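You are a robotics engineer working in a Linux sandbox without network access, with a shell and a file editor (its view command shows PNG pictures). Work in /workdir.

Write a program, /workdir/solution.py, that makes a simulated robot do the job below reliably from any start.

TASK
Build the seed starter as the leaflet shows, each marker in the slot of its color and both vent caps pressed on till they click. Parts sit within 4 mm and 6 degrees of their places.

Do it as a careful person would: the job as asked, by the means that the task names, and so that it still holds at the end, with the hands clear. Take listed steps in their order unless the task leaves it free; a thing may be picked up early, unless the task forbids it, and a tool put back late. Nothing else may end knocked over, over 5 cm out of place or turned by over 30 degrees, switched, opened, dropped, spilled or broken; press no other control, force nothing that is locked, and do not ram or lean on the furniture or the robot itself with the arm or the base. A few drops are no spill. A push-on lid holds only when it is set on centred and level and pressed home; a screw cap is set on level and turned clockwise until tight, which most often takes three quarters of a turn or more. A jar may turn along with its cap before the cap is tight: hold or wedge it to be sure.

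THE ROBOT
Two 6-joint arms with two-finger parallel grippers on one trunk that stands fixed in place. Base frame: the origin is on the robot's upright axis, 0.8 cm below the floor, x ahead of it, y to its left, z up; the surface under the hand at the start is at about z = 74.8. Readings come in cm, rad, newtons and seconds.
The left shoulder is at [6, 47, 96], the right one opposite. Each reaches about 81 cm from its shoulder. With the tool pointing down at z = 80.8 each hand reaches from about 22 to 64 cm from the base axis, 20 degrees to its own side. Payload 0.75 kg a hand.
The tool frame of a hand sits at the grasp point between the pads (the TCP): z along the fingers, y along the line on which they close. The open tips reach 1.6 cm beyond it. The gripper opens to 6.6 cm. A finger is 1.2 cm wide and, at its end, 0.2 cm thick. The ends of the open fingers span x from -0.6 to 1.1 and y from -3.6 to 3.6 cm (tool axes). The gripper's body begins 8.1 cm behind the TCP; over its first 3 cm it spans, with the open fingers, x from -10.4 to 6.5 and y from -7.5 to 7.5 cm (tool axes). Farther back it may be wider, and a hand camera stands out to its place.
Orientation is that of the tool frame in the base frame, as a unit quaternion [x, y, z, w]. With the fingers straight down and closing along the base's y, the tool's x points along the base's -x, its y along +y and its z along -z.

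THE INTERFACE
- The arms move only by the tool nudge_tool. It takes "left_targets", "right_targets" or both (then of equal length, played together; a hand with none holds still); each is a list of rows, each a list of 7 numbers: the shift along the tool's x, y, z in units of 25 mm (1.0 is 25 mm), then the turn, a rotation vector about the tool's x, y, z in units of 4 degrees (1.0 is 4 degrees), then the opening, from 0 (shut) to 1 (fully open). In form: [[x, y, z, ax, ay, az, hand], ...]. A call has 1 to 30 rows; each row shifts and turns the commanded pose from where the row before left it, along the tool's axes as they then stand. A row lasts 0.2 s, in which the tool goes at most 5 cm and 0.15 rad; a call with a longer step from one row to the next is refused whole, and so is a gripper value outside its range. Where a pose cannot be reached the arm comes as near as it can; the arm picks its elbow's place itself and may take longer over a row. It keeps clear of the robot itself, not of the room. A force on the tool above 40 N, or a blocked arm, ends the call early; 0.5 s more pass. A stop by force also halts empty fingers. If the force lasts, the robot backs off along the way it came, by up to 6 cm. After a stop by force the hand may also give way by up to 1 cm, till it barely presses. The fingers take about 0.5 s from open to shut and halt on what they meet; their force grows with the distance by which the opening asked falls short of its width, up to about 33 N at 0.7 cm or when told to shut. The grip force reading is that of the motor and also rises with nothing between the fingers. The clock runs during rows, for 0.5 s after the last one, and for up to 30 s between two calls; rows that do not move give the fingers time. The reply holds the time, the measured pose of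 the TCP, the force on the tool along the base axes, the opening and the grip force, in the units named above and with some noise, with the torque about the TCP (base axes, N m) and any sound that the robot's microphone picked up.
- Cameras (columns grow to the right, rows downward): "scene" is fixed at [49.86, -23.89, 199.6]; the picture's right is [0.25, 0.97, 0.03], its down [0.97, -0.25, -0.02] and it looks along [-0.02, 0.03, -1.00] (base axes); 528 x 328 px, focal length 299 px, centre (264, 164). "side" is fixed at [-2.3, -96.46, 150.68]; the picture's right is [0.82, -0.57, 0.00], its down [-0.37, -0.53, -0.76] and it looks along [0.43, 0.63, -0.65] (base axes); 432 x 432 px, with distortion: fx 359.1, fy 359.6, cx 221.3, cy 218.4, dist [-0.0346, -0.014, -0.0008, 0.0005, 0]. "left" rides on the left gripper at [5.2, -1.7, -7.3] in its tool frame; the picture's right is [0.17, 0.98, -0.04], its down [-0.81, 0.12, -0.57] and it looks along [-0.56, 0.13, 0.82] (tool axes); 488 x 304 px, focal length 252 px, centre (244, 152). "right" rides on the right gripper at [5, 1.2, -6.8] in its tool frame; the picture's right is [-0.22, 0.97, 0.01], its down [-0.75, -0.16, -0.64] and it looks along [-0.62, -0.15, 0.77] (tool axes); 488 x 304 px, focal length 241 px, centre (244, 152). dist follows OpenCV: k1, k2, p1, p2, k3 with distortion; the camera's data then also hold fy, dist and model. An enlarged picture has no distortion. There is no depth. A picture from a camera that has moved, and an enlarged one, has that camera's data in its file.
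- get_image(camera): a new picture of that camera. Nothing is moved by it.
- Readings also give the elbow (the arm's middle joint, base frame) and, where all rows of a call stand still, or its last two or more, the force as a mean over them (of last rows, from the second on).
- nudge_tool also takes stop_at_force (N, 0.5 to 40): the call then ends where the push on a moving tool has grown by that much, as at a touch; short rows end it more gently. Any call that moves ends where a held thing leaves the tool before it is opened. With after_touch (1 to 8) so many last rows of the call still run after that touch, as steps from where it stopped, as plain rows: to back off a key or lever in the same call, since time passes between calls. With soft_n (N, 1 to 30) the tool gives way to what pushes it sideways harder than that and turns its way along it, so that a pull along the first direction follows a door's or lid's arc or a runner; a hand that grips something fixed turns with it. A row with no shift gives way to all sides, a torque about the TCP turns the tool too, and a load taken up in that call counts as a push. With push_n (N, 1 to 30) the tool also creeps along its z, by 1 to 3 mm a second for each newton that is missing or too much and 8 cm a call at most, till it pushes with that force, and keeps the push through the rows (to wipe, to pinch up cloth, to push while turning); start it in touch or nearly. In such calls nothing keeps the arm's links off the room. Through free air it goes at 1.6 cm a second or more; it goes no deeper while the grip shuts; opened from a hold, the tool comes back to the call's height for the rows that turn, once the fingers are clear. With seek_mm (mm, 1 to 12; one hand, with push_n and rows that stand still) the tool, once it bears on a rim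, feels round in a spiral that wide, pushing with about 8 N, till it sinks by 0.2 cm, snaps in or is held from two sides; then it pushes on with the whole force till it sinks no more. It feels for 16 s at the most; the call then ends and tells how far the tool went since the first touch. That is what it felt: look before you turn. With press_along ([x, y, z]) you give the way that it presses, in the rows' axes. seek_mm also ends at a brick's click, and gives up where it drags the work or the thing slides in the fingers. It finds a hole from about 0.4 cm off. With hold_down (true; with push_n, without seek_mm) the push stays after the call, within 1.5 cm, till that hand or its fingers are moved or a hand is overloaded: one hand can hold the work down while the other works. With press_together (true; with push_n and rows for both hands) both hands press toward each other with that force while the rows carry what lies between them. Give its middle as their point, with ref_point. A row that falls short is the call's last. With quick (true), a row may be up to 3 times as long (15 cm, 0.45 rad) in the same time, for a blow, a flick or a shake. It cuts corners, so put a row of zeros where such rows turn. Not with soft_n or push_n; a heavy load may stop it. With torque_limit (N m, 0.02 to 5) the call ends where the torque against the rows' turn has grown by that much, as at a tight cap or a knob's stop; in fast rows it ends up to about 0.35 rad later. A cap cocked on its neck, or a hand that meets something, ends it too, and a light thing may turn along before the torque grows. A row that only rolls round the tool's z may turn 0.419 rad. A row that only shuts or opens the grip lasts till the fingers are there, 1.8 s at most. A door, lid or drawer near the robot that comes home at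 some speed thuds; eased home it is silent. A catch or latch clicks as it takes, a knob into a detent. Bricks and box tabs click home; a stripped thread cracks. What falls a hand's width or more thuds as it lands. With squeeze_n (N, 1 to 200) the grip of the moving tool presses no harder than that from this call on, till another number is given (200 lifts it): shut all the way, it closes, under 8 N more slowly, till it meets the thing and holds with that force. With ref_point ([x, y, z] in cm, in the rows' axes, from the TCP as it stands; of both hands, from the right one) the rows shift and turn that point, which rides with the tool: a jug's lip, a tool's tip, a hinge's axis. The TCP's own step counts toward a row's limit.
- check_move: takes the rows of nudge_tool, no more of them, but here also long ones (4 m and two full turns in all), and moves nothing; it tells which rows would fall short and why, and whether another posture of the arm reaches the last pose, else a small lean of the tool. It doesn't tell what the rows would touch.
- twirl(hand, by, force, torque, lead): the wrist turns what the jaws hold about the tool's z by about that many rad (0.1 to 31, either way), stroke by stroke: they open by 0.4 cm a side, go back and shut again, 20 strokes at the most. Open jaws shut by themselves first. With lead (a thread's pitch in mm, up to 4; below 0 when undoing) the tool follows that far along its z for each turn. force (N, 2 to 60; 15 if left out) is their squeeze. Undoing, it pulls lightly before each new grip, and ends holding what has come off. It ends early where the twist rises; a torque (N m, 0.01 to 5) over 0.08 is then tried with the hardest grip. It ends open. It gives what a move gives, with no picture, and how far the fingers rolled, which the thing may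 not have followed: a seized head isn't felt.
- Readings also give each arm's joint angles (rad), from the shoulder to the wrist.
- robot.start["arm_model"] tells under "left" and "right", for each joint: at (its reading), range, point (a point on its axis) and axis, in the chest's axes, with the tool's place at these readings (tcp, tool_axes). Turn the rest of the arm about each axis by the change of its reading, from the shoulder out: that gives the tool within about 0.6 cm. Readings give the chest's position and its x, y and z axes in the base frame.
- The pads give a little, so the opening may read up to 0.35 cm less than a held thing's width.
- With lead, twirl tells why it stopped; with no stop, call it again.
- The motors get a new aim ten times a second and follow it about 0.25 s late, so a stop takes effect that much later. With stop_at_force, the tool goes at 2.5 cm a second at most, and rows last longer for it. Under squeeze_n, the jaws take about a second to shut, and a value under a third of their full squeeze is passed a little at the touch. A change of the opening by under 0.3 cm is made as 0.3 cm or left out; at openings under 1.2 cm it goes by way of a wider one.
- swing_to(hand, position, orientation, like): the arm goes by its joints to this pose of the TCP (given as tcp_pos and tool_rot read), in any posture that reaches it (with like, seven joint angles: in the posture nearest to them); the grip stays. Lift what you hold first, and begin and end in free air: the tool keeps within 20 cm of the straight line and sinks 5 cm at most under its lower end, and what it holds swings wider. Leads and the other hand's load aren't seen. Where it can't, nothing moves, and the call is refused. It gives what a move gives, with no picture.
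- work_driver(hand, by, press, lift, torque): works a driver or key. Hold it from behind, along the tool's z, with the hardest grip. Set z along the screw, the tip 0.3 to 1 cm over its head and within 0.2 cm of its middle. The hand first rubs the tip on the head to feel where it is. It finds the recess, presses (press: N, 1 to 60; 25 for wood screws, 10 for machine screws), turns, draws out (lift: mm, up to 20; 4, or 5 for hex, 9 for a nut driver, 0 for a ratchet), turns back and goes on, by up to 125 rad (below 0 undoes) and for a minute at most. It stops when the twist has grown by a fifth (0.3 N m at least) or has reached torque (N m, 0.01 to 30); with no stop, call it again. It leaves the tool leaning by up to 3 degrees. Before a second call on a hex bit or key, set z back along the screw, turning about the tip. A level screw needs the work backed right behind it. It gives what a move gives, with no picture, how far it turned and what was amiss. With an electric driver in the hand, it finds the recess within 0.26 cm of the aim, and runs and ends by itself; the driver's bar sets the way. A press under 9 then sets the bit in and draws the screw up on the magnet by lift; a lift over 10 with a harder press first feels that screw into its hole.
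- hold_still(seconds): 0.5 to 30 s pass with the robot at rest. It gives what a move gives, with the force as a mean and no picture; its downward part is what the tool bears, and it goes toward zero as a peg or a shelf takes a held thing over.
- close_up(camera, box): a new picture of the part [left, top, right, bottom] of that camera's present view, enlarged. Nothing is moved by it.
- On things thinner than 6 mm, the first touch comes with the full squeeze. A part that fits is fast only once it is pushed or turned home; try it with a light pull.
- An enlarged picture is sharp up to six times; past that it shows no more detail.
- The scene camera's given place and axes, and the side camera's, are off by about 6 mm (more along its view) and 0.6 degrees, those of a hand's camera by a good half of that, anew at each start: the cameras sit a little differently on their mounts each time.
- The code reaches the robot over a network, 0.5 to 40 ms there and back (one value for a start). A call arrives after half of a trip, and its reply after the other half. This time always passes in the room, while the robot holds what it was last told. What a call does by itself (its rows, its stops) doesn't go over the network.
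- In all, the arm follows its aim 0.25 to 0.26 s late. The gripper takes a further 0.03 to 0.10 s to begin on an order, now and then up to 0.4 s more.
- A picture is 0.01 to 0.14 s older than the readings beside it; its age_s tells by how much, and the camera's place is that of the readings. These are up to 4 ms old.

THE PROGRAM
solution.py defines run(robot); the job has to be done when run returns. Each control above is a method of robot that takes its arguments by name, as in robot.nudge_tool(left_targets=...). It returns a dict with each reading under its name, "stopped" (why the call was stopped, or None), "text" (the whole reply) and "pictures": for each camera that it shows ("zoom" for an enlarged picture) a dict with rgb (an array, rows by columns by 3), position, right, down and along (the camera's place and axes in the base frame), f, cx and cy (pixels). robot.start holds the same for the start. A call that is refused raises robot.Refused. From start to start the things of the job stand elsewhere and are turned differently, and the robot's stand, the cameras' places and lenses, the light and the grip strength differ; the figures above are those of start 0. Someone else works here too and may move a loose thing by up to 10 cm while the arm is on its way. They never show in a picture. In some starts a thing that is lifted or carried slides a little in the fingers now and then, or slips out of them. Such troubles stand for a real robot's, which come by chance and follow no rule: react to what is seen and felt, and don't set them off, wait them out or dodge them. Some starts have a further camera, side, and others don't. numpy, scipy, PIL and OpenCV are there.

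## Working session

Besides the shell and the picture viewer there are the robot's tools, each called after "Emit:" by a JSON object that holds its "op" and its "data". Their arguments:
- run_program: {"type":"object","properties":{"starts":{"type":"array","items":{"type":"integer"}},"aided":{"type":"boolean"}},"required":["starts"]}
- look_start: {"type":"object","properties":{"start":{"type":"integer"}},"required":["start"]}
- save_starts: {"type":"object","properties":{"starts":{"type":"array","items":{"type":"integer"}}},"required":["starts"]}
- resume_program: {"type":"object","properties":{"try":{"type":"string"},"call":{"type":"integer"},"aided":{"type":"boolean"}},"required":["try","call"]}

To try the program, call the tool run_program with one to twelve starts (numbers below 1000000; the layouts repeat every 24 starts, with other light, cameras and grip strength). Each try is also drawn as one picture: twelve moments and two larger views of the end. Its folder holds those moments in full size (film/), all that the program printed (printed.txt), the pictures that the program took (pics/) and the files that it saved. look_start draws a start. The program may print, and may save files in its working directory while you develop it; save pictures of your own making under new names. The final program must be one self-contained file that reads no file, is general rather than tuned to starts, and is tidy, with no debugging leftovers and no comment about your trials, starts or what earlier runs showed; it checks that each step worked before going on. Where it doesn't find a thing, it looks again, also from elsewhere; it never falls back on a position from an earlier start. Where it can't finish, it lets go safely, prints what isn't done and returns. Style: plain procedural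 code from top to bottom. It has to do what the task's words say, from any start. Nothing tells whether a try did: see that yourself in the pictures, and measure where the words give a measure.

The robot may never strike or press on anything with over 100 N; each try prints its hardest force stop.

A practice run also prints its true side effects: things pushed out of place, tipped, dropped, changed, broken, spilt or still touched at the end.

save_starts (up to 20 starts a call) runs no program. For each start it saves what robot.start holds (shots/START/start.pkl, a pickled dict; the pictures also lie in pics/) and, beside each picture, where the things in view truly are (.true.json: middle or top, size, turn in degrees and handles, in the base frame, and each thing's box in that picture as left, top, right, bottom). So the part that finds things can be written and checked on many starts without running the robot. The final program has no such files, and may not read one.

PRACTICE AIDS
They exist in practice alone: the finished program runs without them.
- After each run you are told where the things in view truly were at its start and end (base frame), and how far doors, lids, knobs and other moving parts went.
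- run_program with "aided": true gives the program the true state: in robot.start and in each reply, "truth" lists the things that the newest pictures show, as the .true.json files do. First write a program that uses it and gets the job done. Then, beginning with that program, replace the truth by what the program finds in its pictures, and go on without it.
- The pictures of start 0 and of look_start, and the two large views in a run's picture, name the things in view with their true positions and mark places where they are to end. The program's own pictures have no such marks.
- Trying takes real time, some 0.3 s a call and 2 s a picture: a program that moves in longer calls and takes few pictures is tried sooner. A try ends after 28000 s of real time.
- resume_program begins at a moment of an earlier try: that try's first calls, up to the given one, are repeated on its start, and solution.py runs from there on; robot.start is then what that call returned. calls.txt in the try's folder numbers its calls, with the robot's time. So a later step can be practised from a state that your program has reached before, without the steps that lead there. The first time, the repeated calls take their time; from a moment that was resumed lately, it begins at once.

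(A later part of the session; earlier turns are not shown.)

```bash
cd /workdir && cat src/c_vision.py src/d_survey.py
```

```text
# ---------------------------------------------------------------- fitting shapes to pictures

SHARP_EDGE = 0.06


def make_picture(data):
    u, _, vt = np.linalg.svd(np.column_stack([data["right"], data["down"], data["along"]]))
    place = pose(data["position"])
    place[:3, :3] = u @ vt
    rgb = np.asarray(data["rgb"], np.float32)
    hue = colour_space(cv2.GaussianBlur(rgb, (0, 0), 0.7))
    return {"rgb": rgb, "hue": hue, "tones": {"any": hue}, "screens": [],
            "f": data["f"], "centre": np.array([data["cx"], data["cy"]]) - 0.5, "read": place, "place": place}


def colour_space(rgb):
    """Red against green, yellow against blue, and a little lightness, all in logarithms."""
    return np.log(np.asarray(rgb, np.float32) + 12) @ np.float32([[1, 0.4, 0.15], [-1, 0.4, 0.15], [0, -0.8, 0.15]])


def likeness(picture, tone):
    if tone not in picture["tones"]:
        colour, weight = TONES[tone]
        gloom = (tone == "pale") * (2.0 - picture["hue"][..., 2]).clip(0)
        picture["tones"][tone] = -size((picture["hue"] - colour_space(colour)) * np.float32([1, 1, weight])) - gloom
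    return picture["tones"][tone]


def project(picture, points):
    seen = carry(inv(picture["place"]), points)
    return picture["centre"] + picture["f"] * seen[..., :2] / np.maximum(seen[..., 2:], 0.3)


def ray_hit(picture, pixels, height):
    rays = np.insert((np.asarray(pixels, float) - picture["centre"]) / picture["f"], 2, 1, axis=-1) @ picture["place"][:3, :3].T
    return picture["place"][:3, 3] + rays * (height - picture["place"][2, 3]) / rays[..., 2:]


def sample(image, pixels):
    pixels = pixels.astype(np.float32)
    return cv2.remap(image, pixels[..., 0], pixels[..., 1], cv2.INTER_LINEAR, borderMode=cv2.BORDER_REPLICATE)


def within(picture, pixels, margin=3):
    return ((pixels > margin) & (pixels < np.array(picture["rgb"].shape[1::-1]) - 1 - margin)).all(-1)


def silhouette(picture, T, corners):
    """Outline of a convex piece: its corners in order, their pixels, and the outward normals of its sides."""
    corners = corners[carry(inv(picture["place"]) @ T, corners)[:, 2] > 0.8]
    if len(corners) < 3:
        return None
    pixels = project(picture, carry(T, corners))
    order = cv2.convexHull(pixels.astype(np.float32), returnPoints=False)[:, 0]
    sides = np.roll(pixels[order], -1, 0) - pixels[order]
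    return corners[order], pixels[order], unit(sides[:, ::-1] * [1, -1])


def outside(outline, pixels):
    return (pixels @ outline[2].T - (outline[1] * outline[2]).sum(1)).max(-1)


def hide(picture, shape, T):
    """Note that this shape stands in front of whatever else is sought in the picture."""
    picture["screens"] += filter(None, (silhouette(picture, T, part["corners"]) for part in shape))


def trace(picture, shape, T, spacing=5.0):
    """Points along the visible edges of a shape: place in the shape, pixel, outward normal, index of the piece."""
    outlines = [silhouette(picture, T, part["corners"]) for part in shape]
    eye = carry(inv(T), picture["place"][:3, 3])
    found = [(np.zeros((0, 3)), np.zeros((0, 2)), np.zeros((0, 2)), np.zeros(0, int))]
    for index, (part, outline) in enumerate(zip(shape, outlines)):
        if outline is None or part["tone"] is None:
            continue
        corners, pixels, normals = outline
        run = np.r_[0, np.cumsum(np.linalg.norm(np.roll(pixels, -1, 0) - pixels, axis=1))]
        count = int(np.clip(run[-1] / spacing, 10, 400))
        at = np.interp((np.arange(count) + 0.5) / count * run[-1], run, np.arange(len(run)))
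        side = np.minimum(at.astype(int), len(corners) - 1)
        points = corners[side] + (np.roll(corners, -1, 0) - corners)[side] * (at - side)[:, None]
        pixels = project(picture, carry(T, points))
        keep = within(picture, pixels)
        if not keep.any():
            continue
        for other, cover in zip(shape, outlines):
            if other is not part and cover is not None and other["rank"] >= max(part["rank"], 1) and not other["through"]:
                if other["facing"] is None or (eye - other["corners"][0]) @ other["facing"] > 0:
                    keep &= outside(cover, pixels) > 0.7
        if part["through"] and outlines[index + part["through"]] is not None:
            keep &= outside(outlines[index + part["through"]], pixels) < 0.2
        for screen in picture["screens"]:
            keep &= outside(screen, pixels) > picture["f"] / 100
        found.append((points[keep], pixels[keep], normals[side][keep], np.full(keep.sum(), index)))
    return [np.concatenate(column) for column in zip(*found)]


def find_edges(picture, shape, pixels, normals, pieces, reach):
    """How far out along each normal the piece's tone ends, and how sharply."""
    steps = np.arange(-reach - 2.5, reach + 2.6, 0.5)
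    lines = pixels[:, None] + steps[:, None] * normals[:, None]
    tones = np.array([part["tone"] for part in shape])[pieces]
    fall = np.zeros((len(lines), len(steps) - 10), np.float32)
    for tone in set(tones):
        profile = sample(likeness(picture, tone), lines[tones == tone])
        drop = profile[:, 2:-8] - profile[:, 8:-2]
        fall[tones == tone] = size(drop) if tone == "any" else drop
    best = np.argmax(np.sqrt(np.maximum(fall, 0)) * np.exp(-0.4 * (steps[5:-5] / reach) ** 2), axis=1)
    rows, near = np.arange(len(best)), best[:, None] + np.arange(11)
    colours = sample(picture["rgb"], lines[rows[:, None], near])
    change = (np.diff(colours, axis=1) * unit(colours[:, 8] - colours[:, 2])[:, None]).sum(-1).clip(1e-3) ** 2
    return (change * (steps[near[:, :-1]] + 0.25)).sum(1) / change.sum(1), fall[rows, best]


def fit(pictures, shape, T, slack, reaches=(6, 3, 2), guess=None):
    """Pull a shape's edges onto the pictures. slack: how far it may be from guess, along and about its own axes."""
    guess = T if guess is None else guess
    prior = np.diag(np.array(slack, float) ** -2)
    result = {"pose": T, "share": 0.0, "count": 0, "weight": np.zeros((6, 6)), "contrast": 0.0}
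    for reach in reaches:
        slopes, gaps, widths, falls = [], [], [], []
        for picture in pictures:
            points, pixels, normals, pieces = trace(picture, shape, T)
            if len(points):
                view = inv(picture["place"]) @ T
                seen = carry(view, points)
                zoom = picture["f"] / seen[:, 2]
                gap, fall = find_edges(picture, shape, pixels, normals, pieces, round(reach * max(1, np.median(zoom) / 35)))
                push = np.c_[normals, -(normals * seen[:, :2]).sum(1) / seen[:, 2]] * zoom[:, None] @ view[:3, :3]
                slopes.append(np.c_[push, np.cross(points, push)])
                gaps.append(gap), widths.append(0.4 + 0.012 * zoom), falls.append(fall)
        if sum(map(len, gaps)) < 8:
            return dict(result, share=0.0, count=0, contrast=0.0)
        slopes, gaps, widths, falls = map(np.concatenate, (slopes, gaps, widths, falls))
        sharp = np.clip(falls / SHARP_EDGE - 0.5, 0, 1)
        step = np.zeros(6)
        for loose in (reach, reach / 2, reach / 3, reach / 4):
            miss = (gaps - slopes @ step) / widths
            trust = sharp / (1 + (miss / max(1.0, loose)) ** 2) ** 1.5 / widths ** 2
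            trust *= min(0.5, 40 / (sharp.sum() + 1))
            weight = slopes.T @ (slopes * trust[:, None])
            step = np.linalg.solve(weight + prior, slopes.T @ (trust * gaps) + prior @ twist(inv(T) @ guess))
        T = T @ pose(step[:3], step[3:])
        matched = (abs(miss) < 2) & (falls > SHARP_EDGE)
        result = {"pose": T, "share": matched.mean(), "count": matched.sum(), "weight": weight, "contrast": np.sqrt(falls[matched]).sum() / max(len(falls), 20)}
    return result


def search(picture, shape, T, radius, turns=(0.0,), axis=2):
    """Coarse search: slide the shape by up to radius across one of its axes and try some turns about that axis."""
    view = inv(picture["place"]) @ T
    points = trace(picture, shape, T, 12)[0]
    middle = points.mean(0) if len(points) else shape[0]["corners"].mean(0)
    zoom = picture["f"] / np.linalg.norm(carry(view, middle))
    count = int(np.clip(radius * zoom / 1.5, 2, 14))
    blur = max(1, round(0.6 * radius * zoom / count))
    grid = np.mgrid[-count:count + 1, -count:count + 1].reshape(2, -1).T / count
    grid = grid[(grid ** 2).sum(1) < 1.1]
    shifts = np.insert(grid * radius, axis, 0, axis=1) @ T[:3, :3].T
    slopes = {}
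    for tone in {part["tone"] for part in shape} - {None}:
        if (tone, blur) not in picture["tones"]:
            soft = np.atleast_3d(cv2.GaussianBlur(likeness(picture, tone), (0, 0), blur))
            slope = np.stack(np.gradient(soft, axis=(1, 0)), -1) * np.float32(-2.5 * blur)
            picture["tones"][tone, blur] = np.take_along_axis(slope, size(slope).argmax(-1)[..., None, None], 2)[:, :, 0] if tone == "any" else slope[:, :, 0]
        slopes[tone] = picture["tones"][tone, blur]
    best, best_score = T, 0.0
    for turn in turns:
        turned = T @ swivel(turn, axis)
        points, _, normals, pieces = trace(picture, shape, turned, 12)
        if len(points) < 6:
            continue
        pixels = project(picture, carry(turned, points)[:, None] + shifts)
        tones = np.array([part["tone"] for part in shape])[pieces]
        fall = np.zeros(pixels.shape[:2])
        for tone in set(tones):
            fall[tones == tone] = (sample(slopes[tone], pixels[tones == tone]) * normals[tones == tone, None]).sum(-1)
        fall[tones == "any"] = abs(fall[tones == "any"])
        score = (fall / (abs(fall) + 0.15) * within(picture, pixels)).mean(0) * (1 - 0.15 * (grid ** 2).sum(1))
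        if score.max() > best_score:
            best, best_score = pose(shifts[score.argmax()]) @ turned, score.max()
    return best


def locate(pictures, shape, T, slack, radius=0.0, turns=(0.0,), axis=2, pivot=None):
    """Find a shape near the pose T. Search and slack go by the axes of the pivot, which is T if left out."""
    pivot = T if pivot is None else pivot
    local = inv(pivot) @ T
    shape = moved(shape, local)
    start = search(pictures[0], shape, pivot, radius, turns, axis) if radius else pivot
    found = fit(pictures, shape, start, slack, guess=pivot)
    return dict(found, pose=found["pose"] @ local)


def merit(found):
    return found["count"] * (2 - 1 / max(found["share"], 0.1))


def locate_best(picture, shape, T, slack, radii, **options):
    """The best find from searches of several widths."""
    return max((locate([picture], shape, T, slack, radius, **options) for radius in radii), key=lambda found: found["count"] * found["share"])


def locate_marker(picture, shape, T, along, across):
    """A standing marker shows faintly: go by how its colour differs from the background, and try many starts."""
    tone, rgb = shape[0]["tone"], cv2.GaussianBlur(picture["rgb"], (0, 0), 0.7)
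    change = TONES[tone][0] - np.median(rgb[:len(rgb) // 3], axis=(0, 1))
    picture = dict(picture, tones={tone: rgb @ np.float32(unit(change - change.mean()) / 100)})
    starts = [T @ flat(x, y, 0) for x in np.arange(-along, along + 0.1, 0.5) for y in np.arange(-across, across + 0.1, 0.25)]
    finds = [fit([picture], shape, start, (0.1 + along / 3, across, 0.12, 0.06, 0.04, 0.06), guess=T) for start in starts]
    return max(finds, key=lambda found: found["contrast"] * (1 - size((found["pose"] - T)[:3, 3]) / 10))


# ---------------------------------------------------------------- finding everything from above

CORNER, EXTENT, DOTS = np.array([12.0, -86.0]), (80, 156), 10
HUE_ANGLES = {"red": 0.05, "orange": 1.0, "yellow": 1.75, "lime": 3.05, "blue": -2.2, "pink": -1.2}


def top_view(tiles, table):
    """Join pictures taken from one place into one that looks straight down, with DOTS pixels to a cm of the table."""
    eye = tiles[0]["place"][:3, 3]
    x, y = np.mgrid[:EXTENT[0] * DOTS, :EXTENT[1] * DOTS].astype(np.float32) / DOTS
    ground = np.dstack([x + CORNER[0], y + CORNER[1], np.full_like(x, table)])
    rgb = np.zeros(ground.shape, np.float32)
    for tile in tiles:
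        pixels = project(tile, ground)
        shown = within(tile, pixels, 0)
        rgb[shown] = sample(tile["rgb"], pixels)[shown]
    cy, cx = 0.5 + DOTS * (eye[:2] - CORNER)
    return make_picture({"rgb": rgb, "position": eye, "right": (0, 1, 0), "down": (1, 0, 0), "along": -UP,
                         "f": DOTS * (eye[2] - table), "cx": cx, "cy": cy})


def patches(mask, least_area):
    contours = cv2.findContours(mask, cv2.RETR_EXTERNAL, cv2.CHAIN_APPROX_SIMPLE)[0]
    return [contour for contour in contours if cv2.contourArea(contour) > least_area * DOTS ** 2]


def contrast_maps(view):
    """How much paler, darker and greener than the table each pixel is, and where the table is."""
    hue = view["hue"]
    middle = (slice(23 * DOTS, 56 * DOTS, 4), slice(30 * DOTS, 125 * DOTS, 4))
    wood = np.median(hue[middle][view["rgb"][middle].min(-1) > 0], axis=0)
    toward_white = np.array([0, -0.05]) - wood[:2]
    pale = (hue[..., :2] - wood[:2]) @ np.float32(toward_white / (toward_white @ toward_white))
    dark = wood[2] - hue[..., 2]
    plain = (abs(pale + 0.2) < 0.65) & (abs(hue[..., 0] - wood[0]) < 0.13) & (abs(dark) < 0.25)
    plain = cv2.morphologyEx(plain.astype(np.uint8), cv2.MORPH_OPEN, np.ones((9, 9)))
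    top = np.vstack(patches(plain, 40))
    view["table"] = cv2.dilate(cv2.fillConvexPoly(np.zeros_like(plain), cv2.convexHull(top), 1), np.ones((41, 41))) > 0
    view["dark"], view["plain"] = dark, plain
    view["paper"] = (pale > 0.4) & (dark < 0.1)
    view["pale"] = (0.7 * pale.clip(0, 1) * np.clip(3 - 10 * dark, 0, 1) + (3 * (cv2.blur(dark, (45, 45)) - dark)).clip(-0.1, 0.3))
    view["green"] = np.clip(2.5 * (min(wood[0] - 0.1, -0.03) - hue[..., 0]), 0, 1)
    view["clay"] = np.maximum(4 * (hue[..., 0] - wood[0] - 0.1), 4 * dark * (hue[..., 0] > wood[0] - 0.08)).clip(0, 1)


def peaks(image, allowed, radius, count):
    """Pixels at which blobs of about this radius stand out most."""
    small = cv2.resize(image.astype(np.float32), None, fx=0.5, fy=0.5, interpolation=cv2.INTER_AREA)
    spots = cv2.GaussianBlur(small, (0, 0), 0.3 * radius * DOTS) - cv2.GaussianBlur(small, (0, 0), 0.8 * radius * DOTS)
    rows, columns = np.nonzero((spots == cv2.dilate(spots, np.ones((11, 11)))) & allowed[::2, ::2] & (spots > 0.02))
    return (2.0 * np.c_[columns, rows] + 0.5)[np.argsort(-spots[rows, columns])[:count]]


def covered(view, lumps, T):
    mask = np.zeros(view["rgb"].shape[:2], np.uint8)
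    for corners in lumps:
        cv2.fillConvexPoly(mask, cv2.convexHull(np.int32(project(view, carry(T, corners)).round())), 1)
    return mask


def frame_guesses(world, view, kind):
    """Rough poses and sizes: the reservoir shows as a frame with one big hole, the deck as one with six small ones."""
    least, most, number = (180, 330, 1) if kind == "reservoir" else (10, 22, 6)
    guesses = []
    for level in (0.1, 0.15, 0.22, 0.3):
        frame = view["dark"] + (kind == "reservoir") * view["green"] / 2 > level
        contours, tree = cv2.findContours(np.uint8(frame), cv2.RETR_CCOMP, cv2.CHAIN_APPROX_SIMPLE)
        holes = [(tree[0, k, 3], contour) for k, contour in enumerate(contours)
                 if tree[0, k, 3] >= 0 and least < cv2.contourArea(contour) / DOTS ** 2 < most]
        for _, group in itertools.groupby(holes, key=lambda hole: hole[0]):
            group = [contour for _, contour in group]
            if abs(len(group) - number) <= 1:
                a, b, c, _ = ray_hit(view, cv2.boxPoints(cv2.minAreaRect(np.vstack(group))), world["table"])
                along = max(b - a, c - b, key=size)
                if 15.5 < size(along) < 21.5:
                    guesses.append((flat(*(a + c) / 2, np.arctan2(along[1], along[0])), size(along) / 18.7))
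    return guesses


def find_scale(world, view):
    """The size of the parts: a model of the wrong size fits the reservoir only above or below the table."""
    best, height = (0, None), view["place"][2, 3]
    for guess, scale in frame_guesses(world, view, "reservoir"):
        found = locate([view], moved(reservoir_shape(), np.eye(4), scale), guess, (3, 3, 5, 0.002, 0.002, 0.1))
        if found["share"] > 0.4:
            best = max(best, (found["count"], scale * (height - world["table"]) / (height - found["pose"][2, 3])))
    return best[1]


def find_frame(world, view, thing):
    shape = shape_of(world, thing)
    finds = [locate([view], shape, guess @ swivel(turn), (1, 1, 0.01, 0.002, 0.002, 0.1), 1.5, np.arange(-0.09, 0.1, 0.03))
             for guess, _ in frame_guesses(world, view, thing["kind"]) for turn in (0, np.pi)]
    return max((found for found in finds if found["share"] > 0.4), key=lambda found: found["count"], default=None)


def find_dome(world, view, free):
    shape, lid = shape_of(world, {"kind": "dome"}), 9 * world["scale"]
    finds = [locate([view], shape, flat(*ray_hit(view, pixel, world["table"] + lid) - lid * UP), (1, 1, 0.01, 0.002, 0.002, 9),
                    2.6, np.arange(-1.6, 1.6, 0.04)) for pixel in peaks(view["green"] * free, free, 1.3, 8)]
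    return max((found for found in finds if found["share"] > 0.5), key=lambda found: found["count"], default=None)


def find_leaflet(world, view, free):
    """Corners of the leaflet as they show on the table."""
    paper = cv2.morphologyEx(np.uint8(view["paper"] & free), cv2.MORPH_OPEN, np.ones((5, 5)))
    ahead = project(view, np.array([76, -10, world["table"]])).tolist()
    sheet = max(patches(paper, 80), key=lambda patch: cv2.pointPolygonTest(patch, ahead, True), default=None)
    return None if sheet is None else ray_hit(view, cv2.convexHull(sheet)[:, 0], world["table"])


def colour_maps(view, colours):
    """For each marker colour, how far each pixel stands out from its surroundings toward that hue."""
    change = (view["hue"] - colour_space(cv2.medianBlur(view["rgb"].astype(np.uint8), 41)))[..., :2]
    angle, strength = np.arctan2(change[..., 1], change[..., 0]), size(change)
    strength = strength ** 2 / (strength ** 2 + 0.25 ** 2)
    return {colour: np.float32(strength * np.exp(-(wrap(angle - HUE_ANGLES[colour]) / 0.6) ** 2)) for colour in colours}


def find_rack(world, view, free, colours, yaws):
    """The pose of the rack, and the number of the holder in which each colour stands."""
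    scale = world["scale"]
    level = world["table"] + (RACK_FLOOR + 4.5) * scale
    maps = {colour: cv2.blur(cv2.dilate(image * free, np.ones((5, 5))), (3, 3)) for colour, image in colour_maps(view, colours).items()}
    anchors = [ray_hit(view, pixel, level) for colour in colours for pixel in peaks(maps[colour], free, 1.0, 2)]
    best_score, best = 0.0, None
    for anchor, yaw, holder in itertools.product(anchors, yaws, range(6)):
        along = np.array([np.cos(yaw), np.sin(yaw), 0]) * scale
        steps = (np.arange(6)[:, None] - holder) * RACK_PITCH + np.linspace(-1.4, 1.4, 7)
        pixels = project(view, anchor + steps[..., None] * along)
        fits = np.sqrt([abs(sample(maps[colour], pixels).mean(1)) for colour in colours])
        rows, holders = linear_sum_assignment(-fits)
        if fits[rows, holders].sum() > best_score:
            best_score = fits[rows, holders].sum()
            middle = anchor + (2.5 - holder) * RACK_PITCH * along
            best = flat(*middle[:2], world["table"], yaw), dict(zip(colours, holders))
    return best


def find_fallen(world, view, thing):
    """Look for a large part around where it was lost: level on the table or in its seat, or else at a slant on others."""
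    T, kind, shape = thing["pose"], thing["kind"], shape_of(world, thing)
    turns, level = np.arange(-0.6, 0.61, 0.06), (9, 9, 0.01, 0.002, 0.002, 1)
    rests = [flat(*T[:2, 3], world["table"], yaw_of(T))]
    rests += [flat(*(pose_of(host) @ seat_poses(world, kind)[0])[:3, 3], yaw_of(T)) for host in all_of(world, SEATS.get(kind, [None])[0])]
    finds = [locate([view], shape, rest, level, radius, turns) for rest in rests for radius in (2, 14)]
    for height, roll, pitch in itertools.product((0.5, 4.5), (-0.4, -0.2, 0, 0.2, 0.4), (-0.3, 0, 0.3)):
        pivot = raised(rests[0], height)
        found = locate([view], shape, pivot @ pose(turn=(roll, pitch, 0)), (9, 9, 2, 0.15, 0.15, 1), 14, turns, pivot=pivot)
        found = locate([view], shape, found["pose"], (2, 2, 2, 0.15, 0.15, 0.1), 1.2, np.arange(-0.09, 0.1, 0.03))
        finds.append(dict(found, count=0.93 * found["count"]))
    return max((found for found in finds if found["share"] > 0.45), key=lambda found: found["count"], default=None)


def find_small(world, view, free, image, kinds, radius, perch=None):
    """Try each kind of thing, in each way that it can rest, on the blobs of an image: on the table, or at the height of a perch."""
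    finds = []
    for pixel in np.vstack([peaks(image, free, share * radius, 5 if perch else 25) for share in (0.8, 0.45)]):
        if any(found["score"] > 0.5 and found["mask"][int(pixel[1]), int(pixel[0])] for found in finds):
            continue
        tries = []
        for kind in kinds:
            shape, slants = shape_of(world, {"kind": kind}), SLANTS.get(kind, []) if perch else []
            for rest in RESTS[kind] + slants:
                rest, lying = sized(world, rest), tilt_of(rest) > 0.1
                middle = carry(rest, LUMPS[kind][0])[:, 2].max() / 2
                spot = flat(*ray_hit(view, pixel, (perch or world["table"]) + middle))
                slack = (1, 1, *((1.5, 0.15, 0.15) if slants else (0.05, 0.002, 0.002)), 9 if lying else 0.002)
                found = locate([view], shape, raised(spot, -middle) @ rest, slack, radius, np.arange(0, 6.2, 0.26) if lying else (0.0,), pivot=spot)
                inner = covered(view, [part["corners"] for part in shape], found["pose"])
                near = cv2.dilate(inner, np.ones((11, 11)))
                contrast = max(0.0, 0.05 + cv2.mean(image, inner)[0] - cv2.mean(image, near - inner)[0])
                on_table = 0.4 if perch else 0.1 + cv2.mean(view["plain"], cv2.dilate(near, np.ones((41, 41))) - near)[0]
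                score = found["share"] * (contrast * on_table) ** 0.2 * (0.85 if lying and not perch else 1)
                tries.append({"kind": kind, "pose": found["pose"], "score": score, "mask": inner, "fallen": bool(perch)})
        finds.append(max(tries, key=lambda found: found["score"]))
    kept, taken = [], np.zeros(image.shape, np.uint8)
    for found in sorted(finds, key=lambda found: -found["score"]):
        mask = found.pop("mask")
        if found["score"] > 0.3 and cv2.mean(taken, mask)[0] < 0.4:
            kept.append(found)
            taken |= mask
    return kept
```

```bash
cd /workdir && W=130 ./t 036_69 'PICK blue' 22; echo; W=130 ./t 036_73 'PICK red' 40
```

```text
526 PICK blue right [34 -31] lean .13 w .28 to 5
528 fit#379 spot .26 6 [-.27 1.47 -.14] [-2.8 -1 -.5]
528 PICK FAILED width 2.07
538 SURVEY 22 rack(27,-22) blue(30,-31)
538 PICK blue right [30 -31] lean .13 w .28 to 5
540 fit#380 spot .58 15 [-1.38 .12 -.07] [-7.6 -1.8 1.4]
543 fit#381 spot .41 7 [-.08 1.08 -.03] [.7 -.2 .6]
543 PICK FAILED width 2.07
553 SURVEY 22 blue(30,-31)
553 PICK blue right [30 -31] lean .13 w .28 to 5
555 fit#382 spot .36 8 [-.23 -.81 -.08] [4.5 1 -.2]
555 PICK FAILED width 2.07
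565 SURVEY 22 blue(30,-31)
565 PICK blue right [30 -31] lean .13 w .28 to 5
567 fit#383 spot .50 13 [-1.31 .14 -.05] [-7.2 -1.1 1.7]
570 fit#384 spot .48 15 [-.02 -.05 -.01] [1.5 -.3 -.1]
575 PICK FAILED width 1.20
585 SURVEY 22
585 PICK blue right [30 -32] lean .13 w .28 to 5
587 fit#385 spot .54 13 [-.5 .09 -.04] [-8.4 -.6 .7]
590 fit#386 spot .36 8 [-.03 1.01 -.01] [0 -.3 1]
590 PICK FAILED width 2.11

493 PICK red right [44 -37] lean .50 w .29 to 0
495 fit#177 spot .94 29 [-.35 .53 .02] [7.9 .2 .1]
498 fit#178 spot .93 39 [.01 .04 .01] [.5 .6 1.1]
500 picked width .17
502 fit#179 load .81 30 [-.24 0 .01] [.2 2.3 -.4]
505 fit#195 load .98 109 [-.01 -.01 0] [-.3 0 -.4]
505 fit#211 spot_host .64 165 [-.02 -.05 .06] [-.1 0 -1.4]
505 fit#212 hand .77 69 [0 .08 0] [0 0 .2]
518 pecks 10 bite [-.23 -.02 -.36] [-5 -6 2]
519 down [-.27 .01 -.14] [-9 -10 3]
521 fit#213 load .88 76 [.13 -.01 -.01] [-.2 -1.5 .2]
521 fit#214 spot_host .72 201 [.05 .07 .04] [.2 -.2 .5]
521 fit#215 hand .98 65 [-.04 .04 .02] [0 0 .1]
521 fit#216 hand .07 2 [0 0 0] [0 0 0]
521 seated [-.07 -.01 -.16 0 -.02 0]
526 fit#217 confirm .85 28 [.16 .02 -.17] [.1 .3 -1.2]
526 fit#218 confirm .82 27 [.11 .05 -.3] [3.7 -.7 -.6]
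526 fit#219 confirm .85 29 [.17 .05 -.11] [-3 1.4 -.9]
526 fit#220 spot_host .81 155 [-.05 -.07 .14] [-.1 -.2 -.2]
526 confirm .85 [-.16 .15 -.02] .03
526 place ok
526 PICK orange right [42 -29] lean .50 w .29 to 3
528 fit#221 spot .33 11 [-.52 .02 .02] [1.9 -.4 .5]
528 PICK FAILED width 2.07
541 SURVEY 22 yellow(39,-26) orange(41,-29)
541 PICK orange right [41 -29] lean .50 w .29 to 3
543 fit#222 spot .35 14 [-1.17 -.42 -.1] [2.7 -2 3.5]
543 PICK FAILED width 2.07
556 SURVEY 22 orange(41,-29)
556 PICK orange right [41 -29] lean .50 w .29 to 3
558 fit#223 spot .32 10 [-.51 -.64 .01] [-.1 .5 0]
558 PICK FAILED width 2.07
571 SURVEY 22 orange(41,-29)
571 PICK orange right [41 -29] lean .50 w .29 to 3
573 fit#224 spot .38 12 [-.73 -.54 .03] [.6 -.3 -1.5]
573 PICK FAILED width 2.07
586 SURVEY 22 orange(41,-29)
586 PICK orange right [41 -29] lean .50 w .29 to 3
588 fit#225 spot .37 11 [-.61 -.62 .03] [-.6 -.4 .6]
588 PICK FAILED width 2.07
```

```bash
cd /workdir && cat src/g_look.py src/f_travel.py src/y_run.py
```

```text
# ---------------------------------------------------------------- looking

AMOUNTS = {"leg": 4, "pot": 6, "cap": 2}
LARGE = ("reservoir", "deck", "dome")


def close_up(world, camera, picture, pixel, zoom):
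    span = np.array(picture["rgb"].shape[1::-1]) / zoom
    corner = np.clip(pixel - span / 2, 0, span * (zoom - 1))
    reply = world["robot"].close_up(camera=camera, box=[*corner.tolist(), *(corner + span).tolist()])
    return dict(make_picture(reply["pictures"]["zoom"]), place=picture["place"])


def overview(world):
    """A sharp picture of the whole table from above, with both arms out of the way."""
    for arm in world["arms"]:
        park(world, arm)
    scene = world["scene"]
    zoom = DOTS * (scene["place"][2, 3] - world["table"]) / scene["f"]
    stride = 0.98 * np.array(scene["rgb"].shape[1::-1]) / zoom
    ground = np.insert(CORNER + np.mgrid[2:EXTENT[0] - 6:2, 2:EXTENT[1] - 2:2].reshape(2, -1).T, 2, world["table"], axis=1)
    pixels = project(scene, ground)
    pixels = pixels[within(scene, pixels, 0)]
    cells = np.unique((pixels - pixels.min(0)) // stride, axis=0)
    view = top_view([close_up(world, "scene", scene, pixels.min(0) + (cell + 0.5) * stride, zoom) for cell in cells], world["table"])
    contrast_maps(view)
    return view


def built_on(world, host):
    """Everything that is built into a part, directly or not."""
    return [thing for child in world["things"] if child.get("host") is host for thing in [child] + built_on(world, child)]


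def showing(world, thing):
    """The shape of what shows of a part that is in its seat."""
    sunk = SEATS[thing["kind"]][3] if thing["kind"] in ("leg", "pot", "marker") else 0
    return above(shape_of(world, thing), sunk * world["scale"])


def pot_rims(world, host):
    """The tops of the pots that are in a part, which sit true enough to go by."""
    return [part for pot in all_of(world, "pot") if pot.get("host") is host for part in moved(shape_of(world, pot)[1:], pot["seat"])]


def with_pots(world, host):
    return shape_of(world, host) + pot_rims(world, host)


def hide_built(world, picture, host):
    for thing in built_on(world, host):
        if thing["kind"] != "pot":
            hide(picture, showing(world, thing), pose_of(thing))


def forget(world, thing):
    world["things"] = [other for other in world["things"] if other is not thing]


def uncovered(world, view, things=None):
    mask = np.zeros(view["rgb"].shape[:2], np.uint8)
    for thing in world["things"] if things is None else things:
        mask |= covered(view, [np.vstack(LUMPS[thing["kind"]]) * world["scale"]], pose_of(thing))
    return cv2.dilate(mask, np.ones((5, 5))) == 0


def recheck(world, view, thing, radius=0.8):
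    """Look from above for a thing near where it is believed to be."""
    T = pose_of(thing)
    upright = thing["kind"] not in LARGE and tilt_of(T) < 0.5
    view = dict(view, screens=list(view["screens"]))
    if radius < 2:
        hide_built(world, view, thing)
    found = locate([view], with_pots(world, thing), T, (radius, radius, 0.002, 0.002, 0.002, 0.002 if upright else radius / 8), radius,
                   (0.0,) if upright else np.arange(-2 * round(radius), 2 * round(radius) + 1) * 0.03, pivot=pose(T[:3, 3]))
    if found["share"] > 0.45:
        put(thing, found["pose"])
    return found["share"] > 0.45


def find_stack(world, view):
    """Look for what has been built so far by its topmost large part. Tells whether it is seen."""
    stack = [thing for thing in all_of(world, *LARGE) if thing.get("host") or built_on(world, thing)]
    top = max(stack, key=lambda thing: LARGE.index(thing["kind"]), default=None)
    return not top or recheck(world, view, top) or bool(view["screens"]) or recheck(world, view, top, 3) or recheck(world, view, top, 12)


def survey_large(world, view):
    for thing in loose(world, *LARGE):
        found = thing.get("fallen") and find_fallen(world, view, thing)
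        if found:
            thing["pose"] = raised(found["pose"], max(0, world["table"] - lumps_of(world, found | {"kind": thing["kind"]})[0][:, 2].min()))
            hide(view, shape_of(world, thing), thing["pose"])
        elif thing.get("fallen") or not (built_on(world, thing) or recheck(world, view, thing)):
            forget(world, thing)
    world["stack seen"] = find_stack(world, view)
    view["screens"] = []
    for kind in LARGE:
        if not all_of(world, kind):
            found = find_dome(world, view, uncovered(world, view)) if kind == "dome" else find_frame(world, view, {"kind": kind})
            if found:
                world["things"].append({"kind": kind, "pose": found["pose"]})


def find_strays(world, view, kinds, image, radius):
    """Look for small things in the open seats and on top of the large parts."""
    finds = []
    free = uncovered(world, view, [thing for thing in all_of(world, *AMOUNTS) if thing["kind"] != "leg"])
    for perch in all_of(world, *LARGE):
        if not any(thing["kind"] in LARGE for thing in built_on(world, perch)):
            lump = lumps_of(world, perch)[0]
            finds += find_small(world, view, (covered(view, [lump], np.eye(4)) > 0) & (free | (perch["kind"] == "dome")), image, kinds, radius, lump[:, 2].max())
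    for kind in kinds:
        for host, number in itertools.product(all_of(world, SEATS[kind][0]), open_seats(world, kind)):
            T = pose_of(host) @ seat_poses(world, kind)[number]
            if locate([view], showing(world, {"kind": kind})[kind == "pot":], T, (0.15, 0.15, 0.05, 0.002, 0.002, 0.002))["share"] > 0.65:
                finds = [found for found in finds if size((found["pose"] - T)[:2, 3]) > 2] + [{"kind": kind, "pose": T, "score": 0.7, "fallen": True}]
    return [found for found in finds if all(size((found["pose"] - pose_of(thing))[:3, 3]) > 1.5 for thing in all_of(world, found["kind"]))]


def survey_small(world, view, free, kinds, image, radius):
    """Look for missing things of these kinds. They may be hidden where they were; a place where a hand has looked in vain counts for less."""
    finds = []
    for thing in loose(world, *kinds):
        if thing.get("fallen") or not recheck(world, view, thing):
            forget(world, thing)
            hidden = cv2.mean(np.uint8(uncovered(world, view)), covered(view, lumps_of(world, thing), np.eye(4)))[0] < 0.75
            finds += [dict(thing, score=0.7)] * (hidden and not thing.get("fallen"))
    lacking = [kind for kind in kinds if len(all_of(world, kind)) < AMOUNTS[kind]]
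    if lacking:
        finds += find_small(world, view, free & uncovered(world, view), image, lacking, radius)
        finds += find_strays(world, view, set(lacking) & world["dropped"], image, radius) if set(lacking) & world["dropped"] else []
        finds.sort(key=lambda found: -found["score"] * 0.6 ** sum(size((found["pose"] - T)[:3, 3]) < 1.5 for T in world["vacant"]))
    for kind in lacking:
        world["things"] += [found for found in finds if found["kind"] == kind][:AMOUNTS[kind] - len(all_of(world, kind))]


def survey_markers(world, view, free):
    """If one of the markers that should still be in the rack is missing, find the rack anew."""
    colours, racks = world["racked"], all_of(world, "rack")
    known = [marker for marker in all_of(world, "marker") if marker["colour"] in colours]
    if len(known) < len(colours):
        others = [thing for thing in world["things"] if thing["kind"] != "rack" and thing.get("colour") not in colours]
        yaws = [yaw_of(racks[0]["pose"])] if racks and len(colours) < 3 else np.arange(0, np.pi, 0.025)
        found = find_rack(world, view, free & uncovered(world, view, others), colours, yaws)
        if found:
            world["things"] = others + [{"kind": "rack", "pose": found[0]}] + [
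                {"kind": "marker", "colour": colour, "pose": found[0] @ sized(world, flat((holder - 2.5) * RACK_PITCH, 0, RACK_FLOOR))}
                for colour, holder in found[1].items()]


def survey(world, view=None):
    """Bring the places of all things up to date, and look for those that are missing."""
    view = view or overview(world)
    survey_large(world, view)
    free = view["table"].copy()
    leaflet = find_leaflet(world, view, free & uncovered(world, view))
    if leaflet is not None:
        free &= covered(view, [leaflet], np.eye(4)) == 0
    free &= cv2.blur(np.float32(view["plain"]), (121, 121)) > 0.2
    survey_small(world, view, free, ["pot"], view["clay"], 2.5)
    survey_markers(world, view, free)
    survey_small(world, view, free, ["leg", "cap"], view["pale"], 1.2)
    map_room(world, leaflet)


def look_down(world, arm, point):
    """An enlarged picture by the scene camera around a point at which this arm works."""
    scene = world["scene"]
    picture = close_up(world, "scene", scene, project(scene, point), len(scene["rgb"]) * size(point - scene["place"][:3, 3]) / scene["f"] / 36)
    elbow = pose(arm["shoulder"]) @ swivel(arm["q"][0]) @ swivel(arm["q"][1], 1) @ pose(arm["links"][0] * UP)
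    hide(picture, [piece(block(3.5, 3.5, [-arm["links"][0], 4]), None)], elbow)
    hide(picture, [piece(block(3.5, 3.5, [-4, arm["links"][1] + 4]), None)], elbow @ swivel(arm["q"][2], 1))
    hide(picture, [piece(HAND_BODY, None)] + finger_shape(arm["width"], 7.5), tool_at(arm))
    return picture


def mount_camera(arm):
    """Learn how the camera sits on the hand from where the fingers show in its picture."""
    data = arm["robot"].start["pictures"][arm["side"]]
    picture = make_picture(dict(data, rgb=np.maximum(data["rgb"], 0.55 * np.percentile(data["rgb"], 80))))
    arm["bracket"] = picture["place"] = inv(forward(arm, arm["q"])) @ picture["read"]
    finds = [fit([picture], finger_shape(arm["width"]), pose(shift), (0.4, 0.4, 0.4, 0.006, 0.006, 0.006), (12, 6, 3, 2), np.eye(4))
             for shift in itertools.product((-0.5, 0, 0.5), repeat=3)]
    arm["mount"] = inv(max(finds, key=lambda found: found["count"] * found["share"])["pose"]) @ arm["bracket"]
    arm["view"] = dict(picture, place=arm["mount"])


def look(world, arm, detail=None):
    """A picture by a hand's camera and, around a point of interest, an enlarged one."""
    pictures = [make_picture(world["robot"].get_image(camera=arm["side"])["pictures"][arm["side"]])]
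    arm["q"] = inverse(arm, pictures[0]["read"] @ inv(arm["bracket"]))
    pictures[0]["place"] = tool_at(arm) @ arm["mount"]
    if detail is not None:
        pictures.append(close_up(world, arm["side"], pictures[0], project(pictures[0], detail), 2.5))
    for picture in pictures:
        hide(picture, finger_shape(jaw_width(arm), 7.5), tool_at(arm))
    return pictures


# ---------------------------------------------------------------- getting about


def hand_points(world, arm):
    """The outer points of a hand and of what it holds, in the tool's frame."""
    points = [HAND_BODY, finger_points(jaw_width(arm)), finger_points(max(jaw_width(arm), arm["opening"]))]
    if arm["load"]:
        points += [carry(arm["hold"], lump * world["scale"] * [share, share, 1])
                   for lump in LUMPS[arm["load"]["kind"]] for share in (1, 0.75, 0.5, 0.25)]
    return np.vstack(points)


def cross_over(world, arm, goal):
    """Rise, swing across above everything and come down at the goal, keeping a load low and over the table."""
    heights, points = height_maps(world)[2], hand_points(world, arm)
    arc = tool_at(arm, np.linspace(arm["q"], angles_for(arm, goal, LOWEST[2]), 50))
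    inward = (arm["shoulder"] - arc[:, :3, 3]) * [1, 1, 0] * np.sin(np.linspace(0, np.pi, len(arc)))[:, None]
    ways = []
    for tuck in (0, 0.07, 0.15, 0.25, 0.35, -0.1, -0.25, -0.5):
        way = arc.copy()
        way[:, :3, 3] += tuck * inward
        spare = np.minimum(headroom(heights, way, points), trunk_room(way))
        floor = min((way[:, 2, 3] - spare).max() + 2, world["table"] + 36)
        way[:, 2, 3] = np.maximum(way[:, 2, 3], floor)
        exposed = 1 - map_value(world["top"], way[:, :3, 3]).mean() if arm["load"] else 0
        ways.append((floor + 15 * abs(tuck) + 30 * exposed + 40 * np.isinf(strain(arm, way)).mean(), way))
    way = min(ways, key=lambda option: option[0])[1]
    stride = 3 if arm["load"] else 4.2
    return follow(arm, paced(arm, line(arc[0], way[0]), stride) + paced(arm, way, stride) + paced(arm, line(way[-1], goal), 2.5))


def step_over(world, arm, goal):
    """Go straight to a goal that is about above or below the tool, else across."""
    tool = tool_at(arm)
    near = size((goal - tool)[:2, 3]) + 8 * size(turn_of(inv(tool) @ goal)) < 2.2
    return glide(arm, goal, stride=1.2) if near else cross_over(world, arm, goal)


def park(world, arm):
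    """Fold an arm between the shoulders, where it hides nothing from the scene camera."""
    sign = np.sign(arm["shoulder"][1])
    for _ in range(2):
        if not arm["parked"]:
            arm["parked"] = cross_over(world, arm, hand_pose(arm["shoulder"] * [1, 1, 0] + [0, -25 * sign, 102], -sign * np.pi / 2))


def travel(world, arm, goal):
    for other in world["arms"]:
        if other is not arm:
            park(world, other)
    return cross_over(world, arm, goal)


def run(robot):
    world = {"robot": robot, "arms": [make_arm(robot, side) for side in ("left", "right")],
             "scene": make_picture(robot.start["pictures"]["scene"]), "errors": np.zeros(2 * len(ARM_DOUBT) + len(SCENE_DOUBT)),
             "table": TABLE_GUESS, "room": np.full(MAP_CELLS, TABLE_GUESS + 15, np.float32), "corners": np.zeros((0, 3)),
             "scale": 1.0, "things": [], "racked": list(COLOURS), "vacant": [], "dropped": set()}
    try:
        if get_bearings(world):
            for kind in SEATS:
                if open_seats(world, kind) and not fill_seats(world, kind):
                    break
    except robot.Refused as refusal:
        print("A call was refused:", refusal)
    for arm in world["arms"]:
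        put_back(world, arm)
        park(world, arm)
    missing = [f"{len(open_seats(world, kind))} x {kind}" for kind in SEATS if open_seats(world, kind)]
    print("Not built in: " + ", ".join(missing) if missing else "The seed starter is built.")
```

```bash
cd /workdir && python3 dev/show.py 036_73 177 178 179 221 && cp pics/a.png pics/b.png; python3 dev/show.py 036_69 379 380 381 384; cat dev/show.py
```

```text
"""show.py RUN fit... : draws the fits (prior green, result magenta, screens cyan); 'p12' is a plain picture"""
from dims import *
def load(run):
    run=glob.glob(f'/workdir/runs/{run}')[0];return run,pickle.load(open(run+'/log.pkl','rb'))
def picof(run,L,i,**k):
    while not L['log'][i-1].get('r',{}).get('pictures'):i+=1
    d=dict(list(L['log'][i-1]['r']['pictures'].values())[0])
    ids=[j+1 for j,c in enumerate(L['log']) if c.get('r',{}).get('pictures')]
    fs=sorted((f for f in glob.glob(run+'/pics/*.png') if not os.path.basename(f).startswith('000')),key=lambda f:int(os.path.basename(f).split('_')[0]))
    d['rgb']=np.array(Image.open(fs[ids.index(i)-len(ids)]).convert('RGB'));return dict(make_picture(d),**k)
def picsof(run,L,f):return [picof(run,L,p['id'],place=p['place'],screens=p['screens']) for p in f['pics']]
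def paintfit(p,shape,T0,T1,k=1):
    im=cv2.resize(p['rgb'].astype(np.uint8),None,fx=k,fy=k,interpolation=cv2.INTER_CUBIC)
    for s in p['screens']:cv2.polylines(im,[np.int32(((s[1]+.5)*k).clip(-3000,3000))],True,(0,255,255),1)
    for T,c,sp in((T0,(255,255,0),9),(T1,(255,0,255),3)):
        for q in trace(p,shape,T,sp/k)[1]:
            u,v=((q+.5)*k-.5).round().astype(int);im[v:v+1+(sp>5),u:u+1+(sp>5)]=c
    return im
def sheet(ims,cols=3,out='/workdir/pics/a.png'):
    h,w=np.max([i.shape[:2] for i in ims],0);cols=min(cols,len(ims));S=np.zeros((h*-(-len(ims)//cols),w*cols,3),np.uint8)
    for n,i in enumerate(ims):S[n//cols*h:,n%cols*w:][:i.shape[0],:i.shape[1]]=i
    Image.fromarray(S).save(out)
def worldof(L,n=-1):
    w=pickle.loads(L['worlds'][n][1]);w['scene']=dict(make_picture(L['start']['pictures']['scene']),place=w['eye']);w['reserved']=np.zeros(MAP_CELLS,np.uint8);return w
if __name__=='__main__':
    ims=[]
    for a in sys.argv[1:]:
        if '_' in a:run,L=load(a.replace('_','_start'));continue
        if a[0]=='p':new=[picof(run,L,int(a[1:]))['rgb'].astype(np.uint8)]
        else:
            f=L['fits'][int(a.rstrip('zw'))];ps=picsof(run,L,f);ps=ps[-1:] if a[-1]=='z' else ps[:1] if a[-1]=='w' else ps
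            new=[paintfit(p,f['shape'],f['T'],f['r']['pose']) for p in ps]
        for im in new:ims.append(cv2.putText(im,a,(3,14),0,.5,(255,0,0),1))
    sheet(ims)
```

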